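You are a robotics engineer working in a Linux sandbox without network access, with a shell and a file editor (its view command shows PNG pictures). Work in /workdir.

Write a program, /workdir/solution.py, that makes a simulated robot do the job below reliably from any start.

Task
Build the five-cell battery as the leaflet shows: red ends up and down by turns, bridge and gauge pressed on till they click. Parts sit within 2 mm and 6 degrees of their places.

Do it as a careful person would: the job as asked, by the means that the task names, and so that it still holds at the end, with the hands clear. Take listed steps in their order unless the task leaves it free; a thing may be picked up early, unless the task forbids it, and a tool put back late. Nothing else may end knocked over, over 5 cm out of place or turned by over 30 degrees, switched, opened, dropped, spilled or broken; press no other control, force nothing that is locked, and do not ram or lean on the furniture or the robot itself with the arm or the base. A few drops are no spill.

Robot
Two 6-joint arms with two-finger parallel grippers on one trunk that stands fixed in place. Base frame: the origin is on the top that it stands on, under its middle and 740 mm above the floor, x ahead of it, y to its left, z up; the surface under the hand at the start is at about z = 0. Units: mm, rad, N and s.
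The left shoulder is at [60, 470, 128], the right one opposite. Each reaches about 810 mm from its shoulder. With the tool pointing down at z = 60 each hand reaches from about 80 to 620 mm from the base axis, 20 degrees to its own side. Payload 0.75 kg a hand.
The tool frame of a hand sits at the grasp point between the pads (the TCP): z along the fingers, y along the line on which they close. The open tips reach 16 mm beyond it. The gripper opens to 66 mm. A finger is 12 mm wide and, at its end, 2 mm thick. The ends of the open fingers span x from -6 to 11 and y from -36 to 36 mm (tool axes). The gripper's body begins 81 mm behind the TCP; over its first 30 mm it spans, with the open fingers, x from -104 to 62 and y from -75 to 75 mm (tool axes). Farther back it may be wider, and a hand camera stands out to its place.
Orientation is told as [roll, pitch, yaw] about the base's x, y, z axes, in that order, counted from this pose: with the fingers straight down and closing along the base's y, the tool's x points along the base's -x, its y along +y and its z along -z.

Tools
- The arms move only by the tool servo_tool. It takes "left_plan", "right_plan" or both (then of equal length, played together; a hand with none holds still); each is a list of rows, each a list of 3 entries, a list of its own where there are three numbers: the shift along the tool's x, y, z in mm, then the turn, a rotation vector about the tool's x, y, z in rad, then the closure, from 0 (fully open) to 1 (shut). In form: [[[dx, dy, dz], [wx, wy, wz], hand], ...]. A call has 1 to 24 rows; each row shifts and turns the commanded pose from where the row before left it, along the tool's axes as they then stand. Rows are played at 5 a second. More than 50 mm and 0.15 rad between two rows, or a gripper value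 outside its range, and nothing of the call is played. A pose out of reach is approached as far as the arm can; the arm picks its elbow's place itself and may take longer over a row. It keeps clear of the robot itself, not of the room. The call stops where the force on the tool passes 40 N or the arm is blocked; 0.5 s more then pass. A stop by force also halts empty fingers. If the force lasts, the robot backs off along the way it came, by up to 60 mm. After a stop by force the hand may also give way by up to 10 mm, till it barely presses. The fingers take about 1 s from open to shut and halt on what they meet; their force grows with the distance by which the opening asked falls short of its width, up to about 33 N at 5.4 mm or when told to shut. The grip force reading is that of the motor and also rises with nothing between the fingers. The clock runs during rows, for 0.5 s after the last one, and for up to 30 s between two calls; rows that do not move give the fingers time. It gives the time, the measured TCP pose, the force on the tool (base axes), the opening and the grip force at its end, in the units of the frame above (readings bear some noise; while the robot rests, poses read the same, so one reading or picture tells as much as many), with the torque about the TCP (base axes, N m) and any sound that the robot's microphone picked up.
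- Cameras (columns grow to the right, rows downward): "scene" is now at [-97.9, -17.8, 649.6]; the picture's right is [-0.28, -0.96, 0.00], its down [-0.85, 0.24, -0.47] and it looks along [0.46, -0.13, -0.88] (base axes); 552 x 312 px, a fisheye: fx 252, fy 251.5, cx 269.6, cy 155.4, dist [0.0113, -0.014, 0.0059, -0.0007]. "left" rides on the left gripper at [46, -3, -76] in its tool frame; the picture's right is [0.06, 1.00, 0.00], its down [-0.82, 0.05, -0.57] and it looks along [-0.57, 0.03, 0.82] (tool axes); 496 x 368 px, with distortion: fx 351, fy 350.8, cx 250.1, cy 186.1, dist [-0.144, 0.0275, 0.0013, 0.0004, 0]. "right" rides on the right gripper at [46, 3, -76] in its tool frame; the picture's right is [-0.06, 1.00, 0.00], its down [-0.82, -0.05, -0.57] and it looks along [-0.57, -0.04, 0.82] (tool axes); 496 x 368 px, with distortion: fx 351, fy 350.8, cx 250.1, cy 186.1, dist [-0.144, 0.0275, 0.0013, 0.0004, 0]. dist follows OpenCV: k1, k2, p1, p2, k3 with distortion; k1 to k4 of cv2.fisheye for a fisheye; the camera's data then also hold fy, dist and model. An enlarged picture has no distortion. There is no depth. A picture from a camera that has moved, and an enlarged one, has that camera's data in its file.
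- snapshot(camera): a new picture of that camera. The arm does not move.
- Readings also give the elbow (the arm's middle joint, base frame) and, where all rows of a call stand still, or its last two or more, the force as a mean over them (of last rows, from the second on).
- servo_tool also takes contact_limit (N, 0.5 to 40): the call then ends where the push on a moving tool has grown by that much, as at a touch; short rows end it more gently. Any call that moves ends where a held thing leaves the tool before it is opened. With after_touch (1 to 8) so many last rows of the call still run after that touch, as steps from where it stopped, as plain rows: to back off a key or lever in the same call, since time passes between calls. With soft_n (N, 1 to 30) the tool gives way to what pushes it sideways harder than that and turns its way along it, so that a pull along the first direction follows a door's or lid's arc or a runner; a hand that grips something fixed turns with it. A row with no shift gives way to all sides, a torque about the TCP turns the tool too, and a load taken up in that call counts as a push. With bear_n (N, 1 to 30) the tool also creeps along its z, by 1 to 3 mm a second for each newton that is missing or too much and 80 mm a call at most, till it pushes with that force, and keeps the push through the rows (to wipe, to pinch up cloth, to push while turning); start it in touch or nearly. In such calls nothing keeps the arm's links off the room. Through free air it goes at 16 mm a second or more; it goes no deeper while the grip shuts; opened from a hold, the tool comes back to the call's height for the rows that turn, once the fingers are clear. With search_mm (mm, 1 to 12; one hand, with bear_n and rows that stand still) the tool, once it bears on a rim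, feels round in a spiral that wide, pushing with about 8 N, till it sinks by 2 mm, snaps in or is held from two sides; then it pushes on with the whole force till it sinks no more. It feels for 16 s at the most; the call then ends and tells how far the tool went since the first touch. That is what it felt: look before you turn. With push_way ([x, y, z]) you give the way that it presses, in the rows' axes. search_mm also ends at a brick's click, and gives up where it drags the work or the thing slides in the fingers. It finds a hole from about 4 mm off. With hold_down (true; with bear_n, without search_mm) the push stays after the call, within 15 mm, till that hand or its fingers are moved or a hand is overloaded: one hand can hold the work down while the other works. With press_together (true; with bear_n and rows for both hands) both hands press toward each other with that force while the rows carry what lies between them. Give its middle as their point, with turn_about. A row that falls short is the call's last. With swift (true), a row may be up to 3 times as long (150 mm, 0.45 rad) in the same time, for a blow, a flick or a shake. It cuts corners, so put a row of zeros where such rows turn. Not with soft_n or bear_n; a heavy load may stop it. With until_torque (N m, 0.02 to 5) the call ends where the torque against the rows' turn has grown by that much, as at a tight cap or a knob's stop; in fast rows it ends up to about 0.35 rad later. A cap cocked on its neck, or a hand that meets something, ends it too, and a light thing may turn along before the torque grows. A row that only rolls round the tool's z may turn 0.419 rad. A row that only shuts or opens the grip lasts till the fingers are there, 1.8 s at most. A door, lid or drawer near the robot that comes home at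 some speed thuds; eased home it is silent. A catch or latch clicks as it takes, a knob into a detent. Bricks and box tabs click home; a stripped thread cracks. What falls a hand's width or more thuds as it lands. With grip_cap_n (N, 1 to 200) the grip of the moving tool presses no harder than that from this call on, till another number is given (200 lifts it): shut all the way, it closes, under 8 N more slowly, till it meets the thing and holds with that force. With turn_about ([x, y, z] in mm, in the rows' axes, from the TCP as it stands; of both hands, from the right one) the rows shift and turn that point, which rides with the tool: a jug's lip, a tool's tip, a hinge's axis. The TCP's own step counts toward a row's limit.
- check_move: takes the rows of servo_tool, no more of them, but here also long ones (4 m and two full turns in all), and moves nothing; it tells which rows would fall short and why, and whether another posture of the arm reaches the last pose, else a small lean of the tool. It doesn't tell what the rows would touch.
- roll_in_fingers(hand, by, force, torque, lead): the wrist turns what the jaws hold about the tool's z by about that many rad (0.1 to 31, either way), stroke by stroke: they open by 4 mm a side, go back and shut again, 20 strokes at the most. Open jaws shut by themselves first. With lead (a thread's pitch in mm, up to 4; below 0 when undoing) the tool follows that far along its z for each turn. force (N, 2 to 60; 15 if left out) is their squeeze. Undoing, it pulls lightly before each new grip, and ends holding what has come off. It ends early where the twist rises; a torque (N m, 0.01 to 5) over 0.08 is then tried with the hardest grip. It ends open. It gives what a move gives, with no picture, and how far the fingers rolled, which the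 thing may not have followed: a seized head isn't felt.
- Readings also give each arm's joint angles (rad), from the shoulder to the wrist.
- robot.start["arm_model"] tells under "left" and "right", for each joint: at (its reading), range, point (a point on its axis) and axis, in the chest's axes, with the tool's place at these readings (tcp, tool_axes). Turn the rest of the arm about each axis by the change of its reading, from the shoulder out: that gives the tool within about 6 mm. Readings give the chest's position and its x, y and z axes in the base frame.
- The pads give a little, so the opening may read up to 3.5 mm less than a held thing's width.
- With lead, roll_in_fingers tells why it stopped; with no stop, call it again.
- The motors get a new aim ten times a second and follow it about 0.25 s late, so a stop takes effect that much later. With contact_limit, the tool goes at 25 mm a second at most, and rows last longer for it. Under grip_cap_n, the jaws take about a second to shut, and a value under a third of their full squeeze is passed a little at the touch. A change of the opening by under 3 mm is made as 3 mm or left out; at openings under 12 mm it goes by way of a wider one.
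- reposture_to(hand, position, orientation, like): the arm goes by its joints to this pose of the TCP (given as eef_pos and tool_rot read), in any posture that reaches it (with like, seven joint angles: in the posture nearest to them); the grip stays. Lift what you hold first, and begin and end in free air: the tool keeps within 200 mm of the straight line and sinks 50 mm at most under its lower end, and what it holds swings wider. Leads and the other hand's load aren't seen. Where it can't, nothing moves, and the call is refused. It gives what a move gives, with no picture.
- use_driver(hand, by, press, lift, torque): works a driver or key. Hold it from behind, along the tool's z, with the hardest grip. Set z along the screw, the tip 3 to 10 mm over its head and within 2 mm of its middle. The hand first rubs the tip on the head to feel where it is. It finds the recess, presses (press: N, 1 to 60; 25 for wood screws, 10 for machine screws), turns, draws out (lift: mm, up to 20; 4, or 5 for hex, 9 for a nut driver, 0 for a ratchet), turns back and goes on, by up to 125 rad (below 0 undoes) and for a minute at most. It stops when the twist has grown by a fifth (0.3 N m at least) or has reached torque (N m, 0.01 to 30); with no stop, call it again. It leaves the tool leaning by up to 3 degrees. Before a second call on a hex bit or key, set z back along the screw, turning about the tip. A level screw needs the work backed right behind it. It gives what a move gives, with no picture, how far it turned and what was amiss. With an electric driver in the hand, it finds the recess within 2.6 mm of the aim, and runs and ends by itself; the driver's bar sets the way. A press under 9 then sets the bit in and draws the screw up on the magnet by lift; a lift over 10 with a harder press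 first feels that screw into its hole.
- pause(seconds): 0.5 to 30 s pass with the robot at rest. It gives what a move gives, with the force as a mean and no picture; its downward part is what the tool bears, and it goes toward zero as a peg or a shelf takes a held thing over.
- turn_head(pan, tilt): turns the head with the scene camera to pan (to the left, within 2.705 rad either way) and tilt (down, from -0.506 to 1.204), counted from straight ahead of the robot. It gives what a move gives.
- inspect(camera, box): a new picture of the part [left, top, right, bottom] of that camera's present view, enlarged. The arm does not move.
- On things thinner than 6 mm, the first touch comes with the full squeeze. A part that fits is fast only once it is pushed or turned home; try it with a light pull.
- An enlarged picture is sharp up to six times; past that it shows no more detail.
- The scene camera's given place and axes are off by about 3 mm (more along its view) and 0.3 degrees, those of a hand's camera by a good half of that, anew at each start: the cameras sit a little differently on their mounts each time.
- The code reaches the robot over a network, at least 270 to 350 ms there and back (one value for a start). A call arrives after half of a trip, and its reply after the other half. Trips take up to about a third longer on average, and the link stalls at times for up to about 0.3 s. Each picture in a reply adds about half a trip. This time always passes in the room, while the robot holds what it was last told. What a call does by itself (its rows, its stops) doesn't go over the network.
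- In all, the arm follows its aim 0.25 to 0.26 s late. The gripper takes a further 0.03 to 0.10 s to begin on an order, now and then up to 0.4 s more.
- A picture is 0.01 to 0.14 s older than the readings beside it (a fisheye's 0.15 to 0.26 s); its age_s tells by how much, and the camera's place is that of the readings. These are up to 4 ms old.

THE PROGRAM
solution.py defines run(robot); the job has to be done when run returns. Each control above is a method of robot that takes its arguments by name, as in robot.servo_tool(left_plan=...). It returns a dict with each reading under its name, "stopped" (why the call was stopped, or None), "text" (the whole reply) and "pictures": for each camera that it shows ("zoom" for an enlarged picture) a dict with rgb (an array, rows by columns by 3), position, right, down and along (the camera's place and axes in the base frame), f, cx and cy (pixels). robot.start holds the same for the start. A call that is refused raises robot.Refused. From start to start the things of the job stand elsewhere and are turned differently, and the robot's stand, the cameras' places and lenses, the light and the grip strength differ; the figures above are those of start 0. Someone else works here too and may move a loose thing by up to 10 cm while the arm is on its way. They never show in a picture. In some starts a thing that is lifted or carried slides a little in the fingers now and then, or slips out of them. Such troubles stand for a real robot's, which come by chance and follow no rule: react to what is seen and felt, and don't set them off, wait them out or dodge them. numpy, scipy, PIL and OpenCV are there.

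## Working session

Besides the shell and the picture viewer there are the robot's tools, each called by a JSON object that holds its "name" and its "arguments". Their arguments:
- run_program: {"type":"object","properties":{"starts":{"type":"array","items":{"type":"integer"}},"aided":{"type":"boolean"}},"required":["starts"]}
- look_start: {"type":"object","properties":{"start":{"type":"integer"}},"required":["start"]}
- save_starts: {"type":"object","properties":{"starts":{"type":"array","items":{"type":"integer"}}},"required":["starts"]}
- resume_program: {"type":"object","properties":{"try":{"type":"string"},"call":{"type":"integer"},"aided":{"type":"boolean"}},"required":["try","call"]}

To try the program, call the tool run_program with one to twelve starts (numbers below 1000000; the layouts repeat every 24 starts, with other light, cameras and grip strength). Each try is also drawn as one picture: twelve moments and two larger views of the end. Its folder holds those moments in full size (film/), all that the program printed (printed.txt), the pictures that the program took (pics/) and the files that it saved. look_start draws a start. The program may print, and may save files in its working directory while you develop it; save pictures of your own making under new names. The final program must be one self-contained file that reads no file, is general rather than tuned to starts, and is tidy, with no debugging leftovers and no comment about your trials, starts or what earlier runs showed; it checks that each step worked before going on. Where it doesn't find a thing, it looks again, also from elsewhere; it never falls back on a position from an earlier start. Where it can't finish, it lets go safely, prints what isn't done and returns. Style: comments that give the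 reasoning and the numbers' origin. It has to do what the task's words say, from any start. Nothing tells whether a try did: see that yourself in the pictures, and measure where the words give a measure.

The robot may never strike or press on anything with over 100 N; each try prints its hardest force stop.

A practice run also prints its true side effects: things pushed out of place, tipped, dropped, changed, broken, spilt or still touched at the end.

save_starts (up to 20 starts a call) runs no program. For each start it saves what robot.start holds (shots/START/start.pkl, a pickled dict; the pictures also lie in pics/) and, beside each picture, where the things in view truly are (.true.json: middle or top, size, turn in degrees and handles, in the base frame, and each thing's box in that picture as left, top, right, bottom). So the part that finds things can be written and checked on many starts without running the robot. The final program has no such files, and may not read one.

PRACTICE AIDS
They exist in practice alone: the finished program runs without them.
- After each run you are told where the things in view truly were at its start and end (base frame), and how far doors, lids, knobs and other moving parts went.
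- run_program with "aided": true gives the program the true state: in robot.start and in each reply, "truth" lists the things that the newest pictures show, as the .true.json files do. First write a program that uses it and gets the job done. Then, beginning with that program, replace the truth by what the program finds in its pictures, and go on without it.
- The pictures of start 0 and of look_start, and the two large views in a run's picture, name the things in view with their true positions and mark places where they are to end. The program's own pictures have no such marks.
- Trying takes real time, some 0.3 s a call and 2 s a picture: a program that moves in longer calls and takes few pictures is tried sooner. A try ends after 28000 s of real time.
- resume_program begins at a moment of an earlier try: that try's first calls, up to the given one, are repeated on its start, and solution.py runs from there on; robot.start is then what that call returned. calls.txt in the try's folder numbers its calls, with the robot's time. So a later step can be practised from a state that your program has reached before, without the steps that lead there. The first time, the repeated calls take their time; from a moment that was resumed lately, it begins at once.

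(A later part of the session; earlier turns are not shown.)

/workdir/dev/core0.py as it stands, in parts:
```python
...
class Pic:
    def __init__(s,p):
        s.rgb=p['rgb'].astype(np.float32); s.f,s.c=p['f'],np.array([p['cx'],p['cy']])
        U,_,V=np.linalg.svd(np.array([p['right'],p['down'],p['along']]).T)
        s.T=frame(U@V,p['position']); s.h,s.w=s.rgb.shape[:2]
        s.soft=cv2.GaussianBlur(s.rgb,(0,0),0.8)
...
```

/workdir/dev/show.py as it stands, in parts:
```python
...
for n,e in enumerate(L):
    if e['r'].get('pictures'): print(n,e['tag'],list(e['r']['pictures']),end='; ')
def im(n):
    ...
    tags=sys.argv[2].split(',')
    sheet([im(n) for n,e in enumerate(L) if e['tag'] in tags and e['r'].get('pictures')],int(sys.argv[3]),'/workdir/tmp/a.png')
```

```bash
cd /workdir; mkdir -p src; cat > src/p1_geometry.py <<'EOF'
"""Build the five-cell battery with the right arm.

Every thing on the bench has a model made of boxes and cylinders. Its edges are fitted to the
pictures, and one Kalman filter turns these fits into the poses of the things and into the
errors of the arm's joints and of both cameras. Each part is looked at before it is gripped,
again in the fingers, and once more in its place. Units: mm, rad, N and s.
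"""
from collections import namedtuple
from itertools import product

import cv2
import numpy as np
from scipy.spatial.transform import Rotation


class Trouble(Exception):
    """A step did not go as it should; the bench has to be looked over again."""


# ---------------------------------------------------------------- poses, as 4 x 4 matrices

def frame(rotation=np.eye(3), origin=(0, 0, 0)):
    pose = np.eye(4)
    pose[:3, :3], pose[:3, 3] = rotation, origin
    return pose


def shift(x=0, y=0, z=0):
    return frame(origin=(x, y, z))


def turn(x=0, y=0, z=0):
    return frame(cv2.Rodrigues(np.array([x, y, z], float))[0])


def inv(pose):
    return frame(pose[:3, :3].T, -pose[:3, :3].T @ pose[:3, 3])


def apply(pose, points):
    return np.asarray(points, float) @ pose[:3, :3].T + pose[:3, 3]


def step(x):
    """The pose of a twist: three shifts, then a rotation vector."""
    return shift(*x[:3]) @ turn(*x[3:])


def twist(pose):
    return np.r_[pose[:3, 3], Rotation.from_matrix(pose[:3, :3]).as_rotvec()]


def adjoint(pose):
    """Carries a small twist from the axes of `pose` into those that `pose` is given in."""
    rotation = pose[:3, :3]
    return np.block([[rotation, np.cross(pose[:3, 3], rotation.T).T], [np.zeros((3, 3)), rotation]])


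def spread(sigmas, axes=np.eye(4)):
    """Covariance of a pose whose six errors are independent along `axes`, given in its own frame."""
    carry = adjoint(axes)
    return carry @ np.diag(np.square(sigmas)) @ carry.T


def axes_of(pose):
    return frame(pose[:3, :3])


def circle(count):
    return np.linspace(0, 2 * np.pi, count, endpoint=False)


EOF
cat > src/p2_shapes.py <<'EOF'
# ---------------------------------------------------------------- shapes

TABLE, BLACK, ORANGE, PURPLE, RED, GREEN, WOOD, GREY, METAL, PAPER = range(10)
EDGE_GAP = 1.5                      # between the points at which an edge is looked for


class Prism:
    """An upright box or cylinder in its thing's frame, less its holes.

    `rims` tells which of its lower and upper rim are sharp enough to measure by.
    """

    def __init__(self, paint, middle, half, z, corner=0., holes=(), rims=(True, True)):
        self.paint, self.z, self.corner, self.holes, self.sharp = paint, z, corner, holes, rims
        self.middle, self.half = np.array(middle, float), np.array(half, float)
        self.round = corner >= max(half)

    def span(self, origin, rays):
        """Where each ray (a column) enters and leaves the prism, and through which faces."""
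        a, b = (self.z[0] - origin[2]) / rays[2], (self.z[1] - origin[2]) / rays[2]
        enter, leave = np.minimum(a, b), np.maximum(a, b)
        face_in, face_out = np.zeros((2, len(a)), int)
        start = origin[:2] - self.middle
        if self.round:
            norm = rays[0] ** 2 + rays[1] ** 2
            nearest = -(start @ rays[:2]) / norm
            square = nearest ** 2 - (start @ start - self.corner ** 2) / norm
            chord = np.sqrt(np.maximum(square, 0))
            slabs = [(np.where(square > 0, nearest - chord, np.inf), nearest + chord)]
        else:
            ends = [((-h - s) / r, (h - s) / r) for h, s, r in zip(self.half, start, rays)]
            slabs = [(np.minimum(a, b), np.maximum(a, b)) for a, b in ends]
        for face, (a, b) in enumerate(slabs, 1):
            face_in[a > enter], face_out[b < leave] = face, face
            enter, leave = np.maximum(enter, a), np.minimum(leave, b)
        return enter, leave, face_in, face_out

    def hit(self, origin, rays):
        enter, leave, face, _ = self.span(origin, rays)
        for k, hole in enumerate(self.holes, 1):
            a, b, _, wall = hole.span(origin, rays)
            inside = (a <= enter + 1e-6) & (b > enter)
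            enter, face = np.where(inside, b, enter), np.where(inside, wall + 3 * k, face)
        return np.where((enter < leave - 1e-6) & (enter > 0), enter, np.inf), face

    def outline(self, gap):
        """Points round the prism's footprint, and its direction at each."""
        if self.round:
            angle = circle(max(12, int(2 * np.pi * self.corner / gap)))
            out = np.c_[np.cos(angle), np.sin(angle)]
            return self.middle + self.corner * out, out[:, ::-1] * [-1, 1]
        points, along = [], []
        for out in np.array([(1, 0), (-1, 0), (0, 1), (0, -1)]):
            length = self.half @ abs(out[::-1]) - max(self.corner, 0.4)
            for s in np.linspace(-length, length, max(2, int(2 * length / gap))):
                points.append(self.middle + out * self.half + s * out[::-1])
                along.append(out[::-1])
        return np.array(points), np.array(along)

    def rims(self):
        """Rows of a point on a sharp rim and the rim's direction there."""
        points, along = self.outline(EDGE_GAP)
        flat = np.zeros(len(points))
        own = [np.c_[points, flat + z, along, flat] for z, sharp in zip(self.z, self.sharp) if sharp]
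        return own + [rim for hole in self.holes for rim in hole.rims()]

    def uprights(self, eye):
        """The same for a box's upright edges, or for a cylinder's outline as seen from `eye`."""
        low, high = self.z
        if high - low < 3 or (self.corner > 1 and not self.round):
            return []
        if self.round:
            sight = eye[:2] - self.middle
            wide = np.arccos(min(1, self.corner / np.hypot(*sight)))
            angle = np.arctan2(sight[1], sight[0]) + np.array([wide, -wide])
            feet = self.middle + self.corner * np.c_[np.cos(angle), np.sin(angle)]
        else:
            feet = self.middle + (self.half - 0.3 * self.corner) * list(product((1, -1), repeat=2))
        heights = np.linspace(low + 1, high - 1, int((high - low) / EDGE_GAP))
        return [np.array([(*foot, z, 0, 0, 1) for foot in feet for z in heights])]

    def distance(self, points):
        """How far each point is from the prism, its holes filled; below 0 inside it."""
        side = abs(points[:, :2] - self.middle) - self.half + self.corner
        side = np.hypot(*np.maximum(side, 0).T) + np.minimum(side.max(1), 0) - self.corner
        up = np.maximum(self.z[0] - points[:, 2], points[:, 2] - self.z[1])
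        return np.hypot(np.maximum(side, 0), np.maximum(up, 0)) + np.minimum(np.maximum(side, up), 0)


def disc(paint, middle, radius, z, **more):
    return Prism(paint, middle, (radius, radius), z, radius, **more)


class Kind:
    """The model of a thing: its prisms, the colours that betray it and the ways it can rest."""

    def __init__(self, name, colours, prisms, rests=(np.eye(4),)):
        self.name, self.colours, self.prisms, self.rests = name, colours, prisms, rests
        self.rims = np.vstack([rim for prism in prisms for rim in prism.rims()])
        low = np.min([[*(p.middle - p.half), p.z[0]] for p in prisms], 0)
        high = np.max([[*(p.middle + p.half), p.z[1]] for p in prisms], 0)
        self.corners = np.array(list(product(*zip(low, high))))
        self.middle, self.radius = (low + high) / 2, np.linalg.norm(high - low) / 2
        self.skin = np.array([(*point, z) for p in prisms for point in p.outline(6)[0]
                              for z in np.linspace(*p.z, 2 + int((p.z[1] - p.z[0]) / 12))])

    def edges(self, eye):
        return np.vstack([self.rims] + [edge for prism in self.prisms for edge in prism.uprights(eye)])

    def distance(self, points):
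        return np.min([prism.distance(points) for prism in self.prisms], 0)


EOF
cat > src/p4_vision.py <<'EOF'
# ---------------------------------------------------------------- vision

# The paints' colours under white light, the table's taken as 1.
PALETTE = np.array([(1, 1, 1), (.25, .25, .27), (1.2, .62, .12), (.55, .35, .85), (1.1, .22, .2), (.22, .52, .27),
                    (1.05, .85, .55), (.75, .75, .77), (.95, .95, .95), (1.25, 1.18, 1.08)])
Edges = namedtuple("Edges", "points pixels normals before beyond")
Fit = namedtuple("Fit", "pose information quality")


class Picture:
    """An enlarged picture, which is free of distortion, with its colours balanced on the table's."""

    def __init__(self, data, white=(160, 160, 160)):
        self.f, self.centre = data["f"], np.array([data["cx"], data["cy"]])
        self.pose = camera_pose(data)
        self.rgb = data["rgb"]
        self.size = np.array(self.rgb.shape[1::-1])
        self.soft = cv2.GaussianBlur(self.rgb.astype(np.float32), (0, 0), 0.8) / np.float32(white)
        self.hidden = np.zeros(self.rgb.shape[:2], bool)

    def pixels(self, points):
        return points[..., :2] / np.maximum(points[..., 2:], 1) * self.f + self.centre

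    def rays(self, pixels):
        return np.c_[(pixels - self.centre) / self.f, np.ones(len(pixels))]

    def shows(self, pixels):
        inside = ((pixels > 4) & (pixels < self.size - 5)).all(1)
        column, row = np.clip(pixels, 0, self.size - 1).astype(int).T
        return inside & ~self.hidden[row, column]


def camera_pose(data):
    axes = np.array([data["right"], data["down"], data["along"]]).T
    return frame(Rotation.from_matrix(axes).as_matrix(), data["position"])


def cast(bodies, rays):
    """Depth, paint, face and body that each ray meets first; bodies are (kind, pose in the camera)."""
    depth = np.full(len(rays), np.inf)
    paint, face, body = np.zeros(len(rays), int), np.zeros(len(rays), int), np.full(len(rays), -1)
    unit = rays / np.linalg.norm(rays, axis=1)[:, None]
    for n, (kind, pose) in enumerate(bodies):
        middle = apply(pose, kind.middle)
        near = np.flatnonzero(middle @ middle - (unit @ middle) ** 2 < kind.radius ** 2)
        eye, own = inv(pose)[:3, 3], (rays[near] @ pose[:3, :3]).T + 1e-12
        for k, prism in enumerate(kind.prisms if len(near) else ()):
            distance, side = prism.hit(eye, own)
            first = distance < depth[near]
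            met = near[first]
            depth[met], paint[met], body[met] = distance[first], prism.paint, n
            face[met] = (n * 64 + k + 1) * 64 + side[first]
    return depth, paint, face, body


def visible_edges(picture, bodies):
    """The edge points of the first body that show, with no other edge within 2.5 px to confuse them."""
    kind, pose = bodies[0]
    edges = kind.edges(inv(pose)[:3, 3])
    points = apply(pose, edges[:, :3])
    pixels = picture.pixels(points)
    along = picture.pixels(apply(pose, edges[:, :3] + 0.1 * edges[:, 3:])) - pixels
    length = np.hypot(*along.T) + 1e-9
    normals = along[:, ::-1] * [-1, 1] / length[:, None]
    keep = np.flatnonzero(picture.shows(pixels) & (points[:, 2] > 20) & (length * points[:, 2] > 0.02 * picture.f))
    keep = keep[cast(bodies, picture.rays(pixels[keep]))[0] > points[keep, 2] - 0.3]
    probes = np.vstack([pixels[keep] + s * normals[keep] for s in (-2.5, -0.3, 0.3, 2.5)])
    _, paint, face, _ = (result.reshape(4, -1) for result in cast(bodies, picture.rays(probes)))
    plain = (paint[0] == paint[1]) & (paint[2] == paint[3]) & (face[1] != face[2])
    plain &= (paint[1] != paint[2]) | ((face[0] == face[1]) & (face[2] == face[3]))
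    keep = keep[plain]
    return Edges(edges[keep, :3], pixels[keep], normals[keep], paint[1, plain], paint[2, plain])


def find_edges(picture, edges, reach):
    """How far along its normal each edge point really lies, and how distinct it is there (0 to 1)."""
    way = np.arange(-reach - 2, reach + 2.1, 0.5)
    lines = edges.pixels[:, None] + way[None, :, None] * edges.normals[:, None]
    aside = (edges.normals[:, ::-1] * [-1.5, 1.5])[:, None]
    colour = sum(cv2.remap(picture.soft, np.float32(lines + k * aside), None, cv2.INTER_LINEAR,
                           borderMode=cv2.BORDER_REPLICATE) for k in (-1, 0, 1)) / 3
    change, way = colour[:, 2:] - colour[:, :-2], way[1:-1]
    strength = np.linalg.norm(change, axis=2)
    # Between two paints that differ clearly, the colour has to change the right way.
    expected = PALETTE[edges.beyond] - PALETTE[edges.before]
    contrast = np.linalg.norm(expected, axis=1)[:, None]
    strength[(contrast > 0.4) & (np.einsum("nkc,nc->nk", change, expected) < 0.2 * contrast * strength)] = 0
    peak = (strength[:, 1:-1] >= strength[:, :-2]) & (strength[:, 1:-1] > strength[:, 2:])
    score = peak * np.sqrt(strength[:, 1:-1]) * np.exp(-0.5 * (way[1:-1] / (0.6 * reach)) ** 2)
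    best, rows = score.argmax(1) + 1, np.arange(len(score))
    a, b, c = (strength[rows, best + k] for k in (-1, 0, 1))
    weight = np.clip((b - 0.02) / 0.09, 0, 1) * (score.max(1) > 0)      # the grain reaches 0.02
    return (way[best] + 0.25 * (a - c) / np.minimum(a - 2 * b + c, -1e-6)) * (weight > 0), weight


def slopes(picture, pose, points, normals):
    """Pixels that each point moves along its normal per unit of the body's twist."""
    seen = apply(pose, points)
    pull = np.c_[normals, -(normals * seen[:, :2]).sum(1) / seen[:, 2]] * picture.f / seen[:, 2:] @ pose[:3, :3]
    return np.c_[pull, np.cross(points, pull)]


def fit_edges(picture, bodies, start, doubt, reaches=(10, 6, 4, 3)):
    """Fit the first body to the picture, from `start`; its listed pose is the prior, `doubt` its covariance.

    The quality is the share of its edges between two paints that then lie within 1.2 px of a real one.
    """
    (kind, prior), pose, firmness = bodies[0], start, np.linalg.inv(doubt)
    for reach in reaches:
        edges = visible_edges(picture, [(kind, pose)] + bodies[1:])
        if len(edges.points) < 12:
            return None
        offset, weight = find_edges(picture, edges, reach)
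        jacobian = slopes(picture, pose, edges.points, edges.normals)
        so_far, x = twist(inv(prior) @ pose), np.zeros(6)
        for scale in reach / np.arange(1, 6):
            # Errors run alike along an edge, so each point counts as no better than half the reach.
            trust = weight / (1 + ((offset - jacobian @ x) / scale) ** 2) ** 2 / (reach / 2) ** 2
            information = jacobian.T @ (jacobian * trust[:, None])
            x = np.linalg.solve(information + firmness, jacobian.T @ (trust * offset) - firmness @ so_far)
        pose = pose @ step(x)
    clear = np.linalg.norm(PALETTE[edges.beyond] - PALETTE[edges.before], axis=1) > 0.4
    met = (abs(offset - jacobian @ x) < 1.2) & (weight > 0.15)
    return Fit(pose, information, met[clear].sum() / (clear.sum() + 2))


EOF
cat > dev/dev.py <<'EOF'
import sys,pickle,json,glob,time
def load(*parts):
    for p in parts: exec(compile(open(glob.glob(f'/workdir/src/p{p}_*.py')[0]).read(),glob.glob(f'/workdir/src/p{p}_*.py')[0],'exec'),globals())
load(1,2,4)
np.set_printoptions(precision=2,suppress=True,linewidth=180)
def sheet(ims,cols,out='/workdir/tmp/a.png'):
    H=max(i.shape[0] for i in ims);W=max(i.shape[1] for i in ims)
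    m=np.zeros((H*((len(ims)+cols-1)//cols),W*cols,3),np.uint8)
    for k,i in enumerate(ims): m[k//cols*H:k//cols*H+i.shape[0],k%cols*W:k%cols*W+i.shape[1]]=i
    cv2.imwrite(out,m)
def overlay(pic,bodies,which=None,scale=1,gamma=0.7,text=None,crop=None):
    im=(255*(pic.rgb/255)**gamma).astype(np.uint8)[:,:,::-1].copy()
    im[pic.hidden]=im[pic.hidden]//4*3+np.array([50,0,0],np.uint8)
    im=cv2.resize(im,None,fx=scale,fy=scale,interpolation=cv2.INTER_CUBIC)
    for i in (range(len(bodies)) if which is None else which):
        E=visible_edges(pic,[bodies[i]]+bodies[:i]+bodies[i+1:])
        if not len(E.points): continue
        off,w=find_edges(pic,E,3)
        for k,uv in enumerate(E.pixels):
            good=w[k]>0.15 and abs(off[k])<1.2
            cv2.circle(im,tuple(np.round(((uv+.5)*scale-.5)*16).astype(int)),12,(0,255,0) if good else (0,0,255),-1,cv2.LINE_AA,4)
    if crop:
        c=(pic.pixels(apply(bodies[0][1],bodies[0][0].middle))*scale).astype(int)
        im=cv2.getRectSubPix(im,(crop,crop),(float(c[0]),float(c[1])))
    if text: cv2.putText(im,text,(3,14),0,0.45,(0,0,0),3); cv2.putText(im,text,(3,14),0,0.45,(0,255,255),1)
    return im
def truth(s):
    out={}
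    for f in glob.glob(f'/workdir/shots/{s}/pics/000_*.true.json'):
        for t in json.load(open(f))['things']: out[(t['name'],tuple(t['centre']))]=t
    return list(out.values())
def tiles(s): return [e['r']['pictures']['zoom'] for e in pickle.load(open(f'/workdir/survey/{s}.pkl','rb'))[2:]]
def bundle(make,par,views,fixed=(),rounds=(5,4,3,3,2,2)):
    keys=[k for k in par if k not in fixed]
    for reach in rounds:
        H=np.eye(len(keys)); b=np.zeros(len(keys)); K=make(**par)
        for v in views:
            pic=v['pic']; F=fit_edges(pic,[(K,v['T'])]+v.get('others',[]),v['T'],v['doubt'],(reach,reach))
            if F is None: continue
            v['T']=F.pose; v['q']=F.quality
            E=visible_edges(pic,[(K,v['T'])]+v.get('others',[])); off,w=find_edges(pic,E,reach); J=slopes(pic,v['T'],E.points,E.normals)
            eye=inv(v['T'])[:3,3]; P0=K.edges(eye)[:,:3]
            from scipy.spatial import cKDTree
            idx=cKDTree(P0).query(E.points)[1]; Jp=[]
            for k in keys:
                P1=v.setdefault('c',{}).get(k)
                key=(reach,k,tuple(par.values()))
                if key not in CACHE: CACHE[key]=make(**{**par,k:par[k]+1e-5})
                P1=CACHE[key].edges(eye)[:,:3]
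                Jp.append((((P1-P0)/1e-5)[idx]*J[:,:3]).sum(1) if len(P1)==len(P0) else 0*w)
            Jp=np.array(Jp).T; w=w/(1+(off/(reach/2))**2)**2
            A=np.linalg.inv(J.T@(J*w[:,None])+np.linalg.inv(v['doubt'])); C=Jp.T@(J*w[:,None])
            H+=Jp.T@(Jp*w[:,None])-C@A@C.T; b+=Jp.T@(w*off)-C@A@(J.T@(w*off))
        for k,x in zip(keys,np.linalg.solve(H,b)): par[k]+=x
    print({k:(round(float(par[k]),2),round(float(s),2)) for k,s in zip(keys,np.sqrt(np.diag(np.linalg.inv(H))))}); print('quality',np.array([v.get('q',0) for v in views]))
CACHE={}
EOF
cat > dev/dims1.py <<'EOF'
from dev import *
def holder():
    S=[(24*k,0) for k in range(-2,3)]
    return Kind('holder',(BLACK,),[Prism(BLACK,(0,-8),(82,30),(0,5.4),5),Prism(BLACK,(0,0),(62,14),(5.4,25.4),3,[disc(None,s,11,(24,25.4),rims=(0,1)) for s in S]+[disc(None,s,9.5,(5.4,24),rims=(0,1)) for s in S])]+[disc(BLACK,(x,0),r,z,rims=(0,h)) for x in (-72,72) for r,z,h in ((6.4,(5.4,47.7),1),(3.9,(47.7,75),0))])
HOLDER=holder()
def T_of(t): return shift(*t['centre'])@turn(z=np.radians(t['yaw']))
def scene_views(name,K,off,doubt,starts,cond=lambda t:True):
    V=[]
    for s in starts:
        tr=truth(s); ts=tiles(s)[1:]
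        for t in tr:
            if name in t['name'] and cond(t):
                W=T_of(t)@off
                d=min(ts,key=lambda d:abs(Picture(d).pixels(apply(inv(camera_pose(d)),t['centre']))-276).max()); pic=Picture(d); T=inv(pic.pose)@W
                best=None
                for dx,dy in product((-4,0,4),repeat=2):
                    T1=shift(dx,dy,0)@T; F=fit_edges(pic,[(K,T)],T1,doubt,(8,5,3))
                    if F and (best is None or F.quality>best.quality): best=F
                if best: V.append(dict(pic=pic,T=best.pose,doubt=doubt,s=s))
    return V
def rack(hx,hy,h,y1,y2,l1,l2,w,top,r,p):
    return Kind('rack',(WOOD,),[Prism(WOOD,(0,0),(hx,hy),(0,h)),Prism(GREY,(0,y1),(l1,w),(h,top),4,[disc(None,(x,y1),r,(h,top),rims=(0,1)) for x in (-p,0,p)]),Prism(GREY,(0,y2),(l2,w),(h,top),4,[disc(None,(x,y2),r,(h,top),rims=(0,1)) for x in (-p/2,p/2)])])
def board(hx,hy,h,x0,x1,y,a,b,top):
    return Kind('board',(WOOD,),[Prism(WOOD,(0,0),(hx,hy),(0,h))]+[Prism(GREY,(x,y),(a,b),(h,top)) for x in (x0,x1)])
if __name__=='__main__':
    D=spread((5,5,1,.003,.003,.03))
    par=dict(hx=80,hy=65,h=6,y1=-28,y2=28,l1=65,l2=40,w=14,top=22,r=10,p=50)
    V=scene_views('rack',rack(**par),shift(z=-11),D,(3,5,7,13,19,20,21,23)); bundle(rack,par,V,fixed=('hx',))
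    ims=[overlay(v['pic'],[(rack(**par),v['T'])],scale=1.5,crop=480) for v in V[:4]]
    par=dict(hx=95,hy=85,h=6,x0=-68,x1=-12,y=-67,a=3,b=4,top=20)
    V=scene_views('parts board',board(**par),shift(z=-10),D,range(10)); bundle(board,par,V,fixed=('hx',))
    ims+=[overlay(v['pic'],[(board(**par),v['T'])],scale=1.5,crop=480) for v in V[:4]]
    sheet(ims,4)
EOF
cd dev; time python3 dims1.py
```

```text
{'hy': (64.68, 0.05), 'h': (5.12, 0.07), 'y1': (-27.52, 0.05), 'y2': (28.32, 0.05), 'l1': (65.83, 0.05), 'l2': (41.83, 0.05), 'w': (13.92, 0.02), 'top': (20.54, 0.1), 'r': (10.19, 0.02), 'p': (49.75, 0.05)}
quality [0.68 0.87 0.9  0.73 0.93 0.95 0.84 0.94]
{'hy': (84.94, 0.06), 'h': (5.13, 0.05), 'x0': (-68.7, 0.15), 'x1': (-13.07, 0.19), 'y': (-67.39, 0.17), 'a': (2.97, 0.08), 'b': (2.61, 0.09), 'top': (21.87, 0.34)}
quality [0.72 0.77 0.72 0.98 0.52 0.98 0.73 0.99 0.98 0.74]
real	0m6.172s
user	0m6.019s
sys	0m0.197s
```

View /workdir/tmp/a.png

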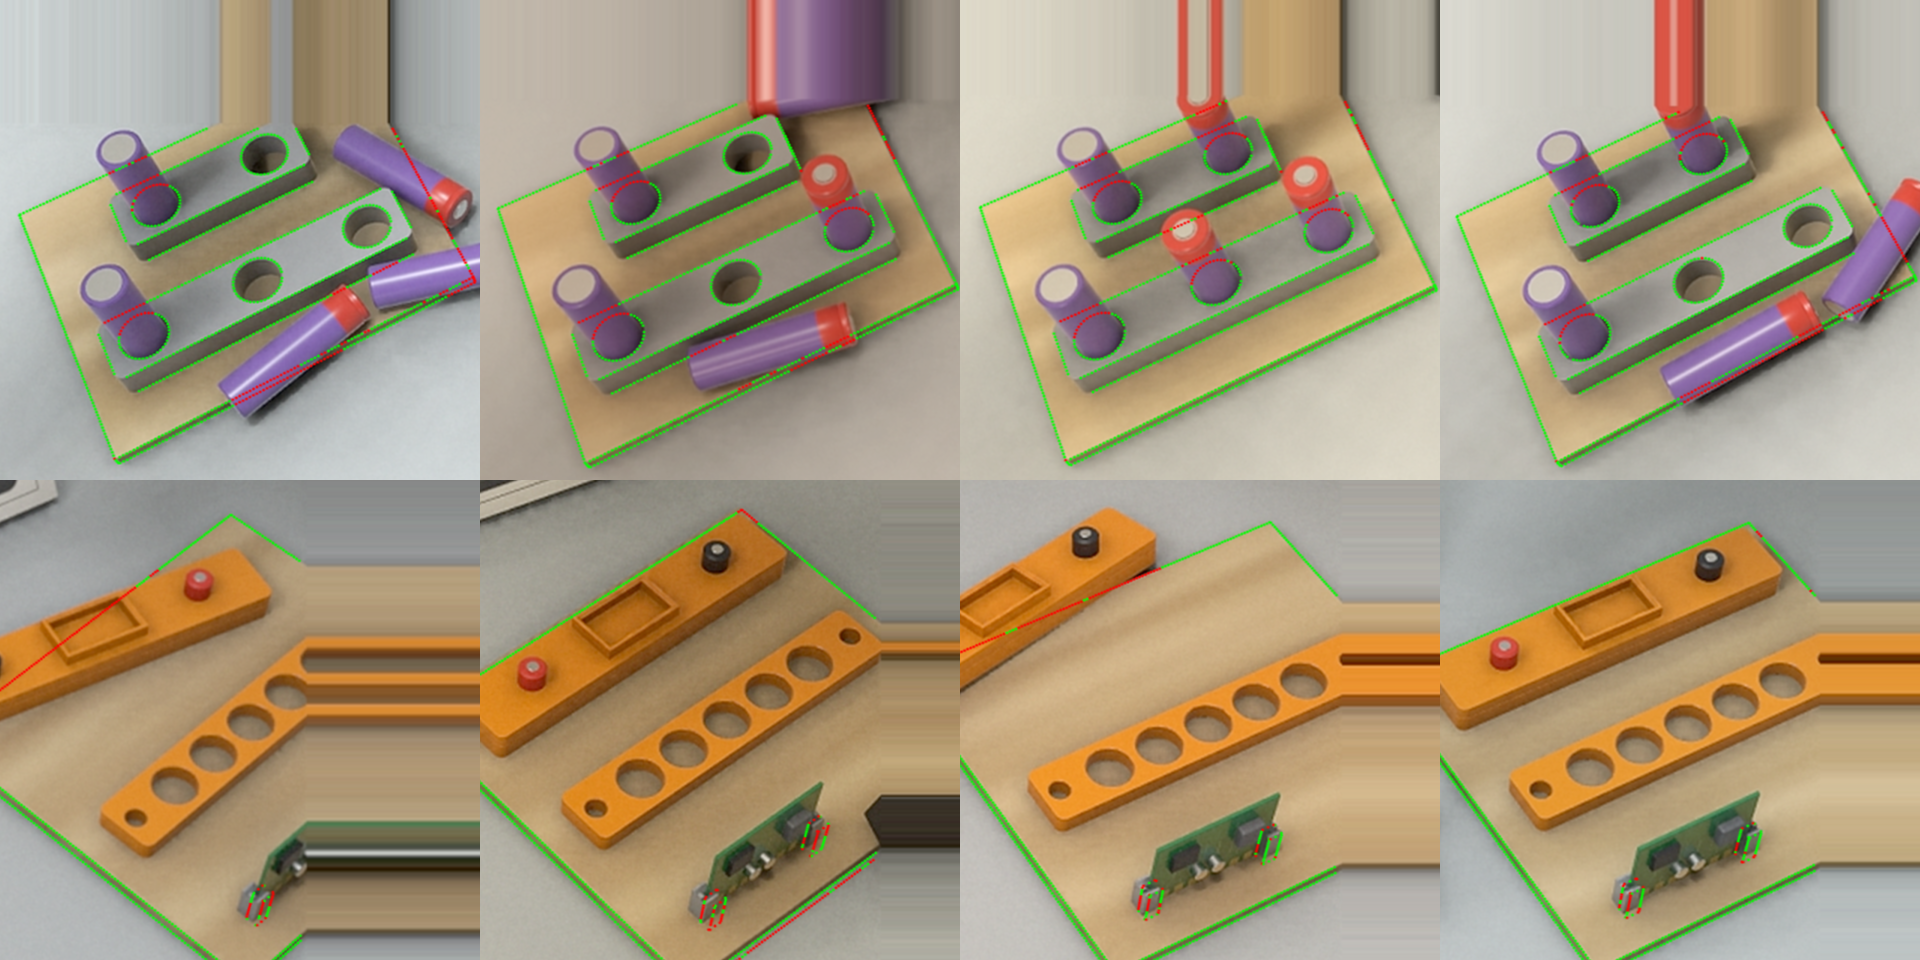

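```bash
cd /workdir; cat >> dev/dev.py <<'EOF'
def fisheye_rays(s,uv):
    K=np.array([[s['f'],0,s['cx']],[0,s['fy'],s['cy']],[0,0,1]])
    return cv2.fisheye.undistortPoints(np.array(uv,float)[None],K,np.array(s['dist'],float))[0]
class FakeScene:
    def __init__(s,n):
        L=pickle.load(open(f'/workdir/survey/{n}.pkl','rb')); s.full=L[1]['r']['pictures']['scene']; s.tiles=[e['r']['pictures']['zoom'] for e in L[2:]]
    def zoom(s,box):
        l,t,r,b=box; xy=fisheye_rays(s.full,[(l,t),(r,t),(l,b),(r,b)]); lo,hi=xy.min(0),xy.max(0)
        f=min(552/(hi-lo).max(),2060); c=275.5-f*(lo+hi)/2
        out=np.zeros((552,552,3),np.uint8)
        for d in s.tiles:
            k=f/d['f']; rgb=d['rgb'] if k>0.7 else cv2.GaussianBlur(d['rgb'],(0,0),0.45/k)
            M=np.array([[k,0,c[0]-k*d['cx']],[0,k,c[1]-k*d['cy']]])
            im=cv2.warpAffine(rgb,M,(552,552),flags=cv2.INTER_CUBIC); m=np.zeros((552,552),np.uint8); m[4:-4,4:-4]=1
            m=cv2.warpAffine(m,M,(552,552),flags=cv2.INTER_NEAREST)>0; out[m]=im[m]
        return {**s.tiles[0],'rgb':out,'f':f,'cx':c[0],'cy':c[1]}
    def at(s,P,half=45):
        d=apply(inv(camera_pose(s.full)),P); r=np.hypot(*d[:2]); u=np.array([s.full['cx'],s.full['cy']])+s.full['f']*np.arctan2(r,d[2])*d[:2]/r
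        return s.zoom([*(u-half),*(u+half)])
EOF
cat > dev/dims2.py <<'EOF'
from dev import *
L=pickle.load(open('/workdir/runs/005_start0/log.pkl','rb'))
def T_of(t): return shift(*t['centre'])@turn(z=np.radians(t['yaw']))
def fmask(pic,width=66):
    Rc=np.array([[-0.06,1,0],[-0.82,-0.05,-0.57],[-0.57,-0.04,0.82]]).T
    Ti=inv(frame(Rotation.from_matrix(Rc).as_matrix(),(46,3,-76))); m=np.zeros(pic.hidden.shape,np.uint8)
    for sg in (1,-1):
        P=[(x,sg*(width/2+y),z) for x,y,z in ((13,-2,19),(13,5,19),(-8,-2,19),(-8,5,19),(22,-2,-50),(22,30,-50),(-22,-2,-50),(-22,30,-50))]
        cv2.fillConvexPoly(m,cv2.convexHull(pic.pixels(apply(Ti,P)).astype(np.int32)),1)
    pic.hidden=m>0
def hand_views(tag,K,W,D,only=None):
    V=[]
    for n,e in enumerate(L):
        if e['tag']!=tag or (only and n not in only): continue
        pic=Picture(e['r']['pictures']['zoom']); fmask(pic); best=None
        for dx,dy in product((-4,-2,0,2,4),repeat=2):
            T=inv(pic.pose@turn(np.radians(dx),np.radians(dy),0))@W
            F=fit_edges(pic,[(K,T)],T,D,(14,10,6,4))
            if F and (best is None or F.quality>best.quality): best=F
        if best: V.append(dict(pic=pic,T=best.pose,doubt=D))
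    return V
def scene_views(name,K,off,D,starts,cond=lambda t:True):
    V=[]
    for s in starts:
        fs=FakeScene(s)
        for t in truth(s):
            if name in t['name'] and cond(t):
                pic=Picture(fs.at(t['centre'])); T=inv(pic.pose)@T_of(t)@off; best=None
                for dx,dy in product((-4,0,4),repeat=2):
                    F=fit_edges(pic,[(K,T)],shift(dx,dy,0)@T,D,(8,5,3))
                    if F and (best is None or F.quality>best.quality): best=F
                if best: V.append(dict(pic=pic,T=best.pose,doubt=D,s=s))
    return V
def cell(r,h,band,b,m,bz):
    return Kind('cell',(PURPLE,RED),[disc(PURPLE,(0,0),r,(-h,band)),disc(RED,(0,0),r,(band,h),rims=(0,1)),disc(METAL,(0,0),b,(h,h+bz),rims=(0,1)),disc(METAL,(0,0),m,(-h-.1,-h),rims=(1,0))])
def gauge(hx,hy,hz,bx,by,p):
    return Kind('gauge',(BLACK,),[Prism(BLACK,(0,0),(hx,hy),(-hz,hz),1)]+[Prism(GREEN,(k*p,0),(bx,by),(hz,hz+.1),rims=(0,1)) for k in (-1.5,-.5,.5,1.5)])
def bridge(hx,hy,h,ox,oy,oz,ix,iy,tx,tr,tz,mr):
    return Kind('bridge',(ORANGE,),[Prism(ORANGE,(0,0),(hx,hy),(0,h),4),Prism(ORANGE,(0,0),(ox,oy),(h,oz),0,[Prism(None,(0,0),(ix,iy),(h,oz))]),disc(RED,(-tx,0),tr,(h,tz)),disc(BLACK,(tx,0),tr,(h,tz))]+[disc(METAL,(x,0),mr,(tz,tz+.2),rims=(0,1)) for x in (-tx,tx)])
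def card(hx,hz,t,x1,w1,z1,h1,d1,x2,w2,z2,h2,d2):
    return Kind('card',(GREEN,),[Prism(GREEN,(0,0),(hx,t),(-hz,hz)),Prism(BLACK,(x1,-t-d1/2),(w1,d1/2),(z1-h1,z1+h1)),Prism(BLACK,(x2,-t-d2/2),(w2,d2/2),(z2-h2,z2+h2))])
def show(V,K,n=4): return [overlay(v['pic'],[(K,v['T'])],scale=2 if v['pic'].f<1000 else 3*1300/v['pic'].f,crop=460,text=f"{v['q']:.2f}") for v in V[:n]]
if __name__=='__main__':
    DH=spread((20,20,20,.1,.1,.1)); DS=spread((5,5,1,.003,.003,.03)); ims=[]
    par=dict(r=9,h=32.5,band=19,b=4,m=7,bz=.5); K=cell(**par)
    V=hand_views('cell',K,shift(157,-45,9)@turn(z=np.radians(-171))@turn(y=-np.pi/2),DH)+hand_views('cell',K,shift(157,-45,9)@turn(z=np.radians(-171))@turn(y=np.pi/2),DH)
    V=sorted(V,key=lambda v:-fit_edges(v['pic'],[(K,v['T'])],v['T'],DH).quality)[:2]
    V+=hand_views('rack',K,shift(262,10,38.5),DH)+hand_views('rack',K,shift(318,35,38.5)@turn(x=np.pi),DH)
    V+=scene_views('lithium',K,np.eye(4),DS,(7,9),lambda t:t['tilt']<3)+scene_views('lithium',K,turn(x=np.pi),DS,(7,9),lambda t:t['tilt']>170)
    bundle(cell,par,V,fixed=('h',)); ims+=show(V[:3]+V[4:5],cell(**par))
    par=dict(hx=17,hy=9,hz=9,bx=2.7,by=4.7,p=6.8); K=gauge(**par)
    V=hand_views('gauge',K,shift(212,-490,13)@turn(z=np.radians(-4))@turn(x=np.radians(13)),DH)+scene_views('gauge',K,np.eye(4),DS,range(24),lambda t:t['tilt']<1)
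    bundle(gauge,par,V,fixed=('hx',)); ims+=show(V,gauge(**par))
    par=dict(hx=82,hy=16,h=14,ox=19.5,oy=11.5,oz=19,ix=17.6,iy=9.5,tx=52,tr=5.7,tz=23,mr=2.3); K=bridge(**par)
    V=hand_views('bridge',K,shift(361,-400,6)@turn(z=np.radians(88)),DH)+scene_views('bridge',K,shift(z=-11.5),DS,range(12),lambda t:t['tilt']<1)
    bundle(bridge,par,V,fixed=('hx',)); ims+=show(V[2:],bridge(**par))
    par=dict(hx=28,hz=19,t=.8,x1=-14,w1=6,z1=3,h1=4,d1=2,x2=15,w2=5,z2=2,h2=5,d2=4); K=card(**par)
    V=hand_views('card',K,shift(222,-411,25)@turn(z=np.radians(-75)),DH)+scene_views('card',K,shift(y=2),spread((5,5,1,.03,.003,.03)),range(12))
    bundle(card,par,V,fixed=('hx','hz')); ims+=show(V[:3]+V[4:],card(**par))
    sheet(ims,4)
EOF
cd dev; time python3 dims2.py
```

```text
{'r': (8.96, 0.02), 'band': (19.0, 1.0), 'b': (4.59, 1.0), 'm': (6.85, 0.04), 'bz': (-0.06, 1.0)}
quality [0.12 0.1  0.77 0.64 0.67 0.7  0.56 0.57 0.47 0.64 0.59 0.54 0.63 0.63 0.65 0.63]
{'hy': (8.83, 0.03), 'hz': (8.47, 0.05), 'bx': (2.97, 0.07), 'by': (4.68, 0.04), 'p': (6.86, 0.05)}
quality [0.84 0.45 0.94 0.97 0.97 0.97 0.25 0.97 0.97 0.97 0.92 0.97 0.44 0.97]
{'hy': (15.94, 0.02), 'h': (13.53, 0.05), 'ox': (19.78, 0.04), 'oy': (11.55, 0.03), 'oz': (18.78, 0.06), 'ix': (17.43, 0.05), 'iy': (9.33, 0.03), 'tx': (52.1, 0.03), 'tr': (5.82, 0.02), 'tz': (21.97, 0.07), 'mr': (2.38, 0.04)}
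quality [0.89 0.96 0.98 0.47 0.99 0.99 0.97 0.44 0.97 0.95 0.98 0.92 0.97 0.9 ]
{'t': (0.76, 0.02), 'x1': (-14.41, 0.16), 'w1': (6.24, 0.15), 'z1': (3.06, 0.22), 'h1': (1.61, 0.17), 'd1': (2.36, 0.08), 'x2': (14.41, 0.12), 'w2': (4.91, 0.1), 'z2': (4.09, 0.2), 'h2': (6.45, 0.18), 'd2': (4.3, 0.07)}
quality [0.6  0.67 0.61 0.79 0.73 0.78 0.7  0.8  0.41 0.7  0.72 0.73 0.79 0.45 0.77 0.71]
real	0m13.997s
user	0m14.444s
sys	0m0.279s
```

View /workdir/tmp/a.png

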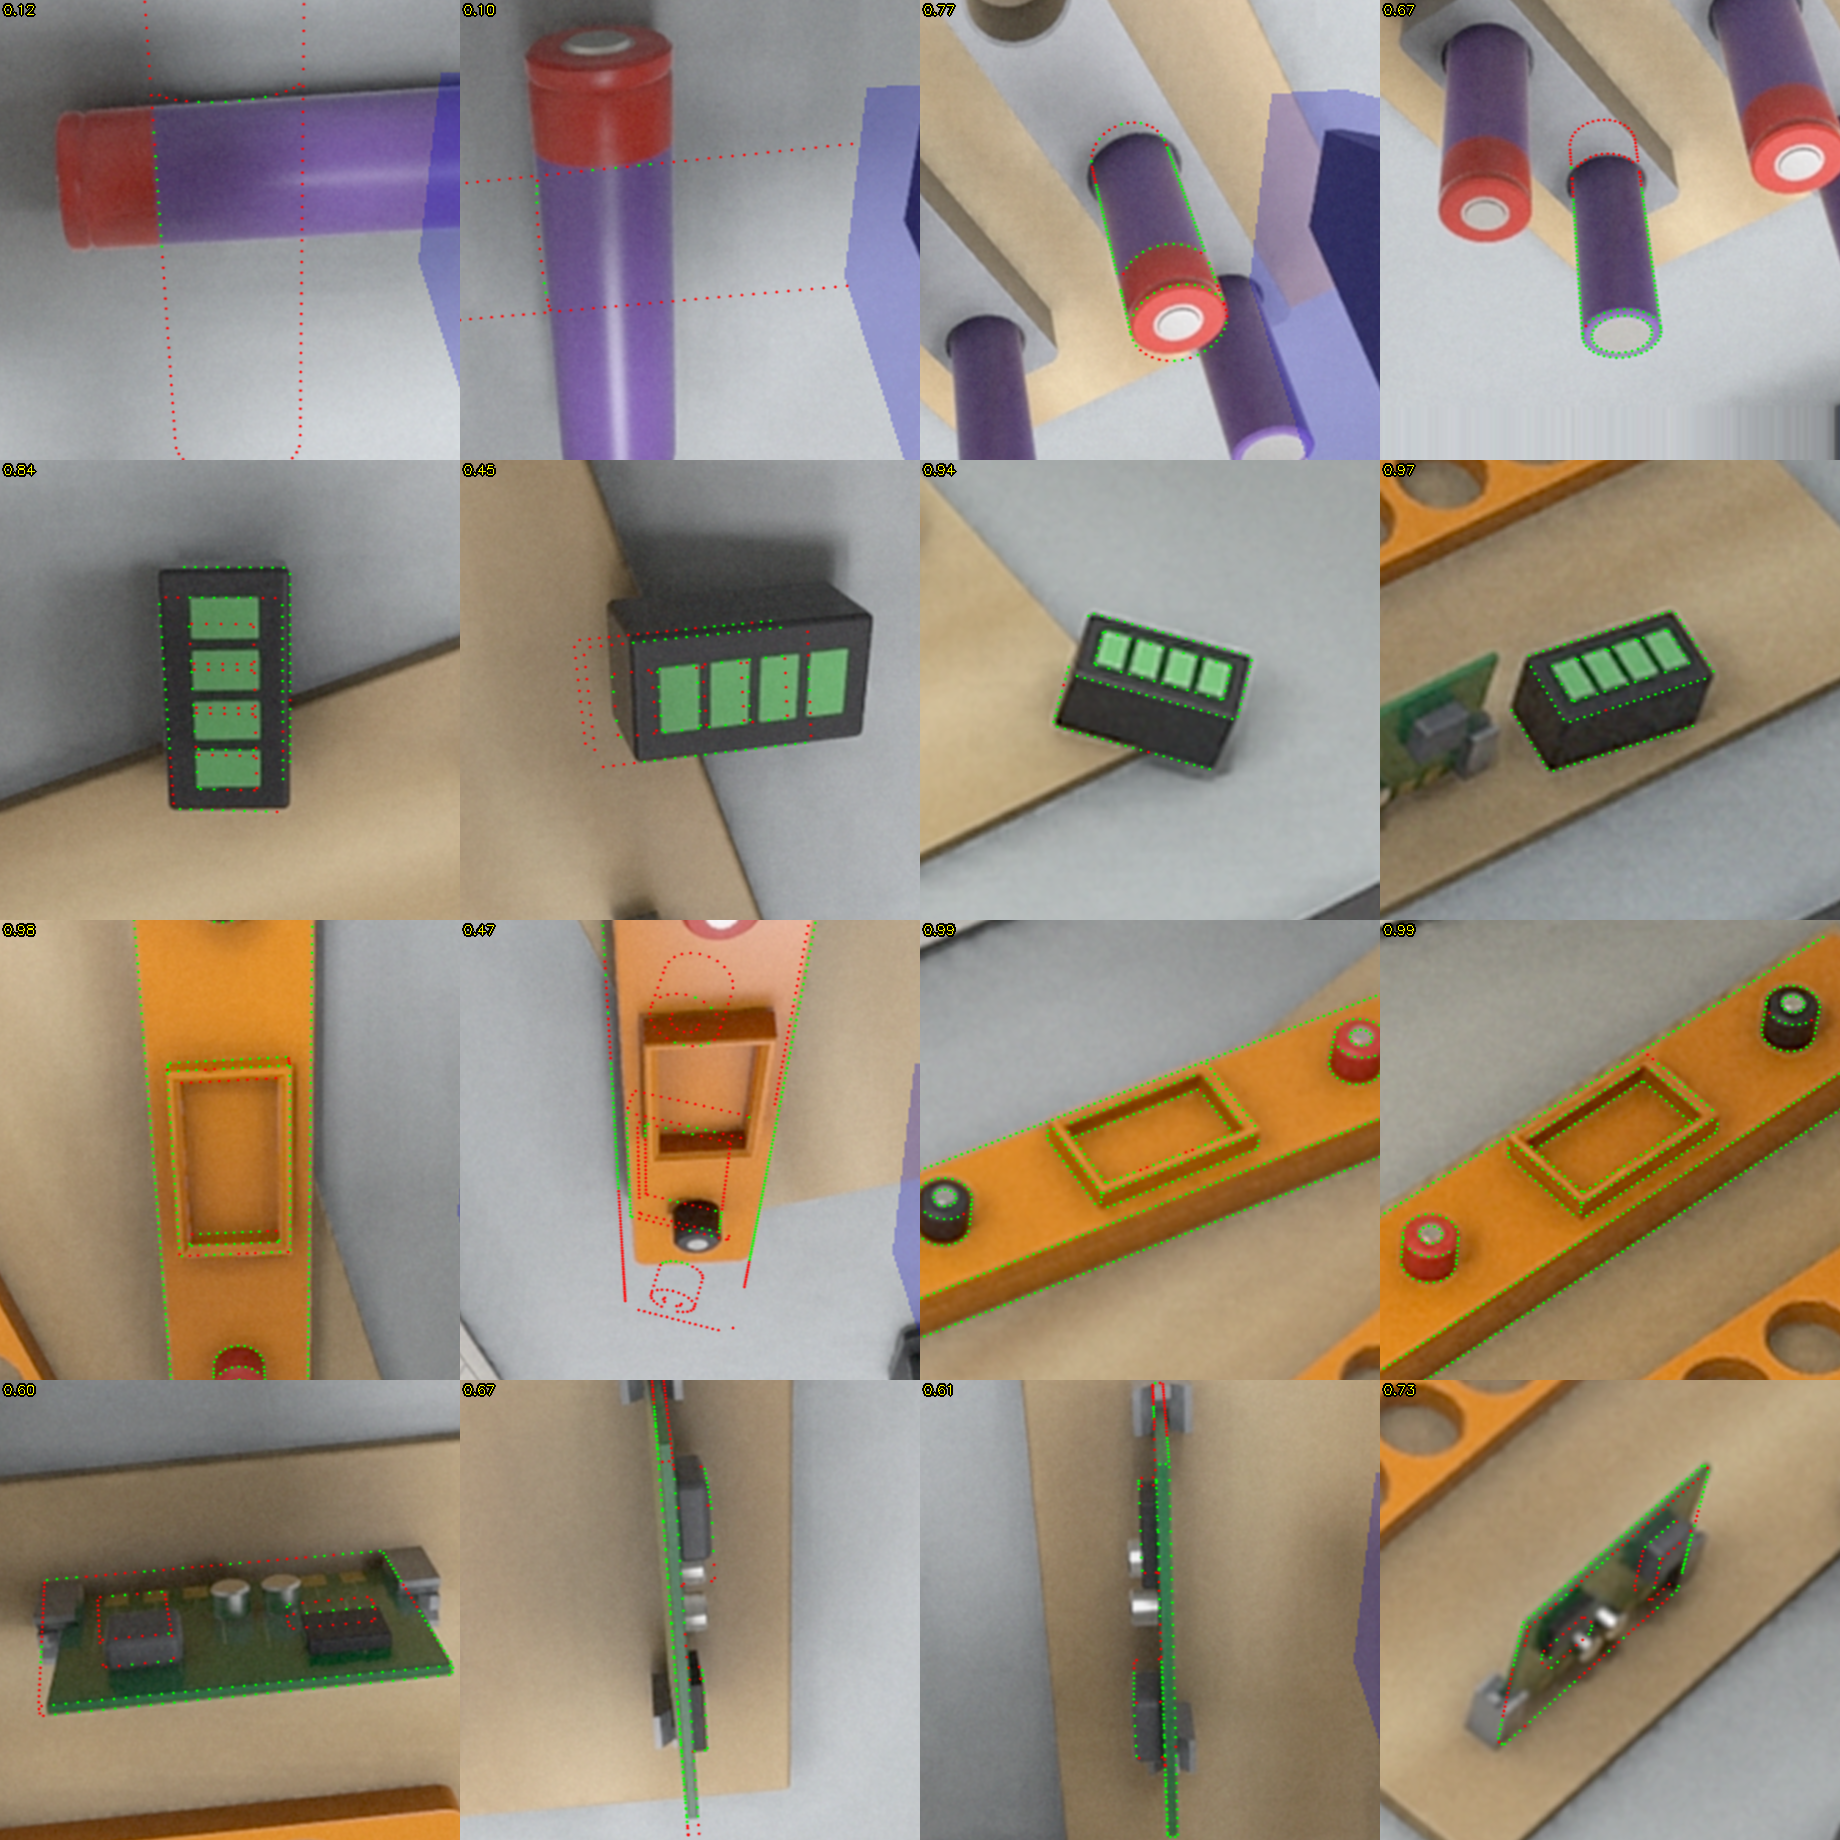

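```bash
cd /workdir/dev; cat > dims3.py <<'EOF'
from dims2 import *
DH=spread((20,20,20,.1,.1,.1)); DS=spread((5,5,1,.003,.003,.03)); ims=[]
def rect(pic,T,o,u,v,hu,hv,k=8):
    a,b=np.meshgrid(np.arange(-hu*k,hu*k)/k,np.arange(-hv*k,hv*k)/k)
    P=np.array(o)+a[...,None]*u+b[...,None]*v
    im=cv2.remap((255*(pic.rgb/255)**.6).astype(np.uint8)[:,:,::-1],np.float32(pic.pixels(apply(T,P))),None,cv2.INTER_CUBIC)
    for x in range(-hu//5*5,hu+1,5): cv2.line(im,((x+hu)*k,0),((x+hu)*k,10 if x%10 else 2*hv*k),(0,255,255),1)
    for y in range(-hv//5*5,hv+1,5): cv2.line(im,(0,(y+hv)*k),(10 if y%10 else 2*hu*k,(y+hv)*k),(0,255,255),1)
    return im
K=Kind('card',(GREEN,),[Prism(GREEN,(0,0),(28,.8),(-19,19))])
fs=FakeScene(22); P=(219.5,-417,25); pic=Picture(fs.at(P,30)); T=inv(pic.pose)@shift(*P)@turn(z=np.radians(-62))
F=max([fit_edges(pic,[(K,T)],shift(a,b,0)@T,spread((5,5,1,.03,.003,.03)),(8,5,3)) for a,b in product((-4,-2,0,2,4),repeat=2)],key=lambda f:f.quality)
for y in (-.8,-3,-5): ims.append(rect(pic,F.pose,(0,y,0),[1,0,0],[0,0,-1],35,25))
V=hand_views('card',K,shift(222,-411,25)@turn(z=np.radians(-75)),spread((20,20,3,.05,.05,.1)),only=(99,))
for y in (-.8,-3,-5): ims.append(rect(V[0]['pic'],V[0]['T'],(0,y,0),[1,0,0],[0,0,-1],35,25))
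sheet(ims,3)
def cell(r,h,top,band,b,m):
    return Kind('cell',(PURPLE,RED),[disc(PURPLE,(0,0),r,(-h,band)),disc(RED,(0,0),r,(band,top),rims=(0,1)),disc(METAL,(0,0),b,(top,top+.1),rims=(0,1)),disc(METAL,(0,0),m,(-h-.1,-h),rims=(1,0))])
par=dict(r=9,h=32.3,top=31.3,band=18.5,b=4.8,m=6.9); K=cell(**par)
V=hand_views('cell',K,shift(157,-45,9)@turn(z=np.radians(-81))@turn(y=np.pi/2),DH)
V+=hand_views('rack',K,shift(262,10,38.5),DH)+hand_views('rack',K,shift(318,35,38.5)@turn(x=np.pi),DH)
V+=scene_views('lithium',K,turn(z=np.pi/2)@turn(y=np.pi/2),DS,(0,1,4,10,15,17,20,23),lambda t:t['tilt']==90 and t['centre'][2]==9)
bundle(cell,par,V,fixed=('r',)); sheet(show(V,cell(**par),12),4,'/workdir/tmp/b.png')
EOF
python3 dims3.py
```

```text
{'h': (32.15, 0.31), 'top': (32.12, 0.31), 'band': (19.98, 0.31), 'b': (4.61, 0.06), 'm': (6.75, 0.07)}
quality [0.59 0.92 0.64 0.65 0.68 0.73 0.67 0.83 0.97 0.54 0.78 0.97 0.95 0.85 0.87 0.66 0.79]
```

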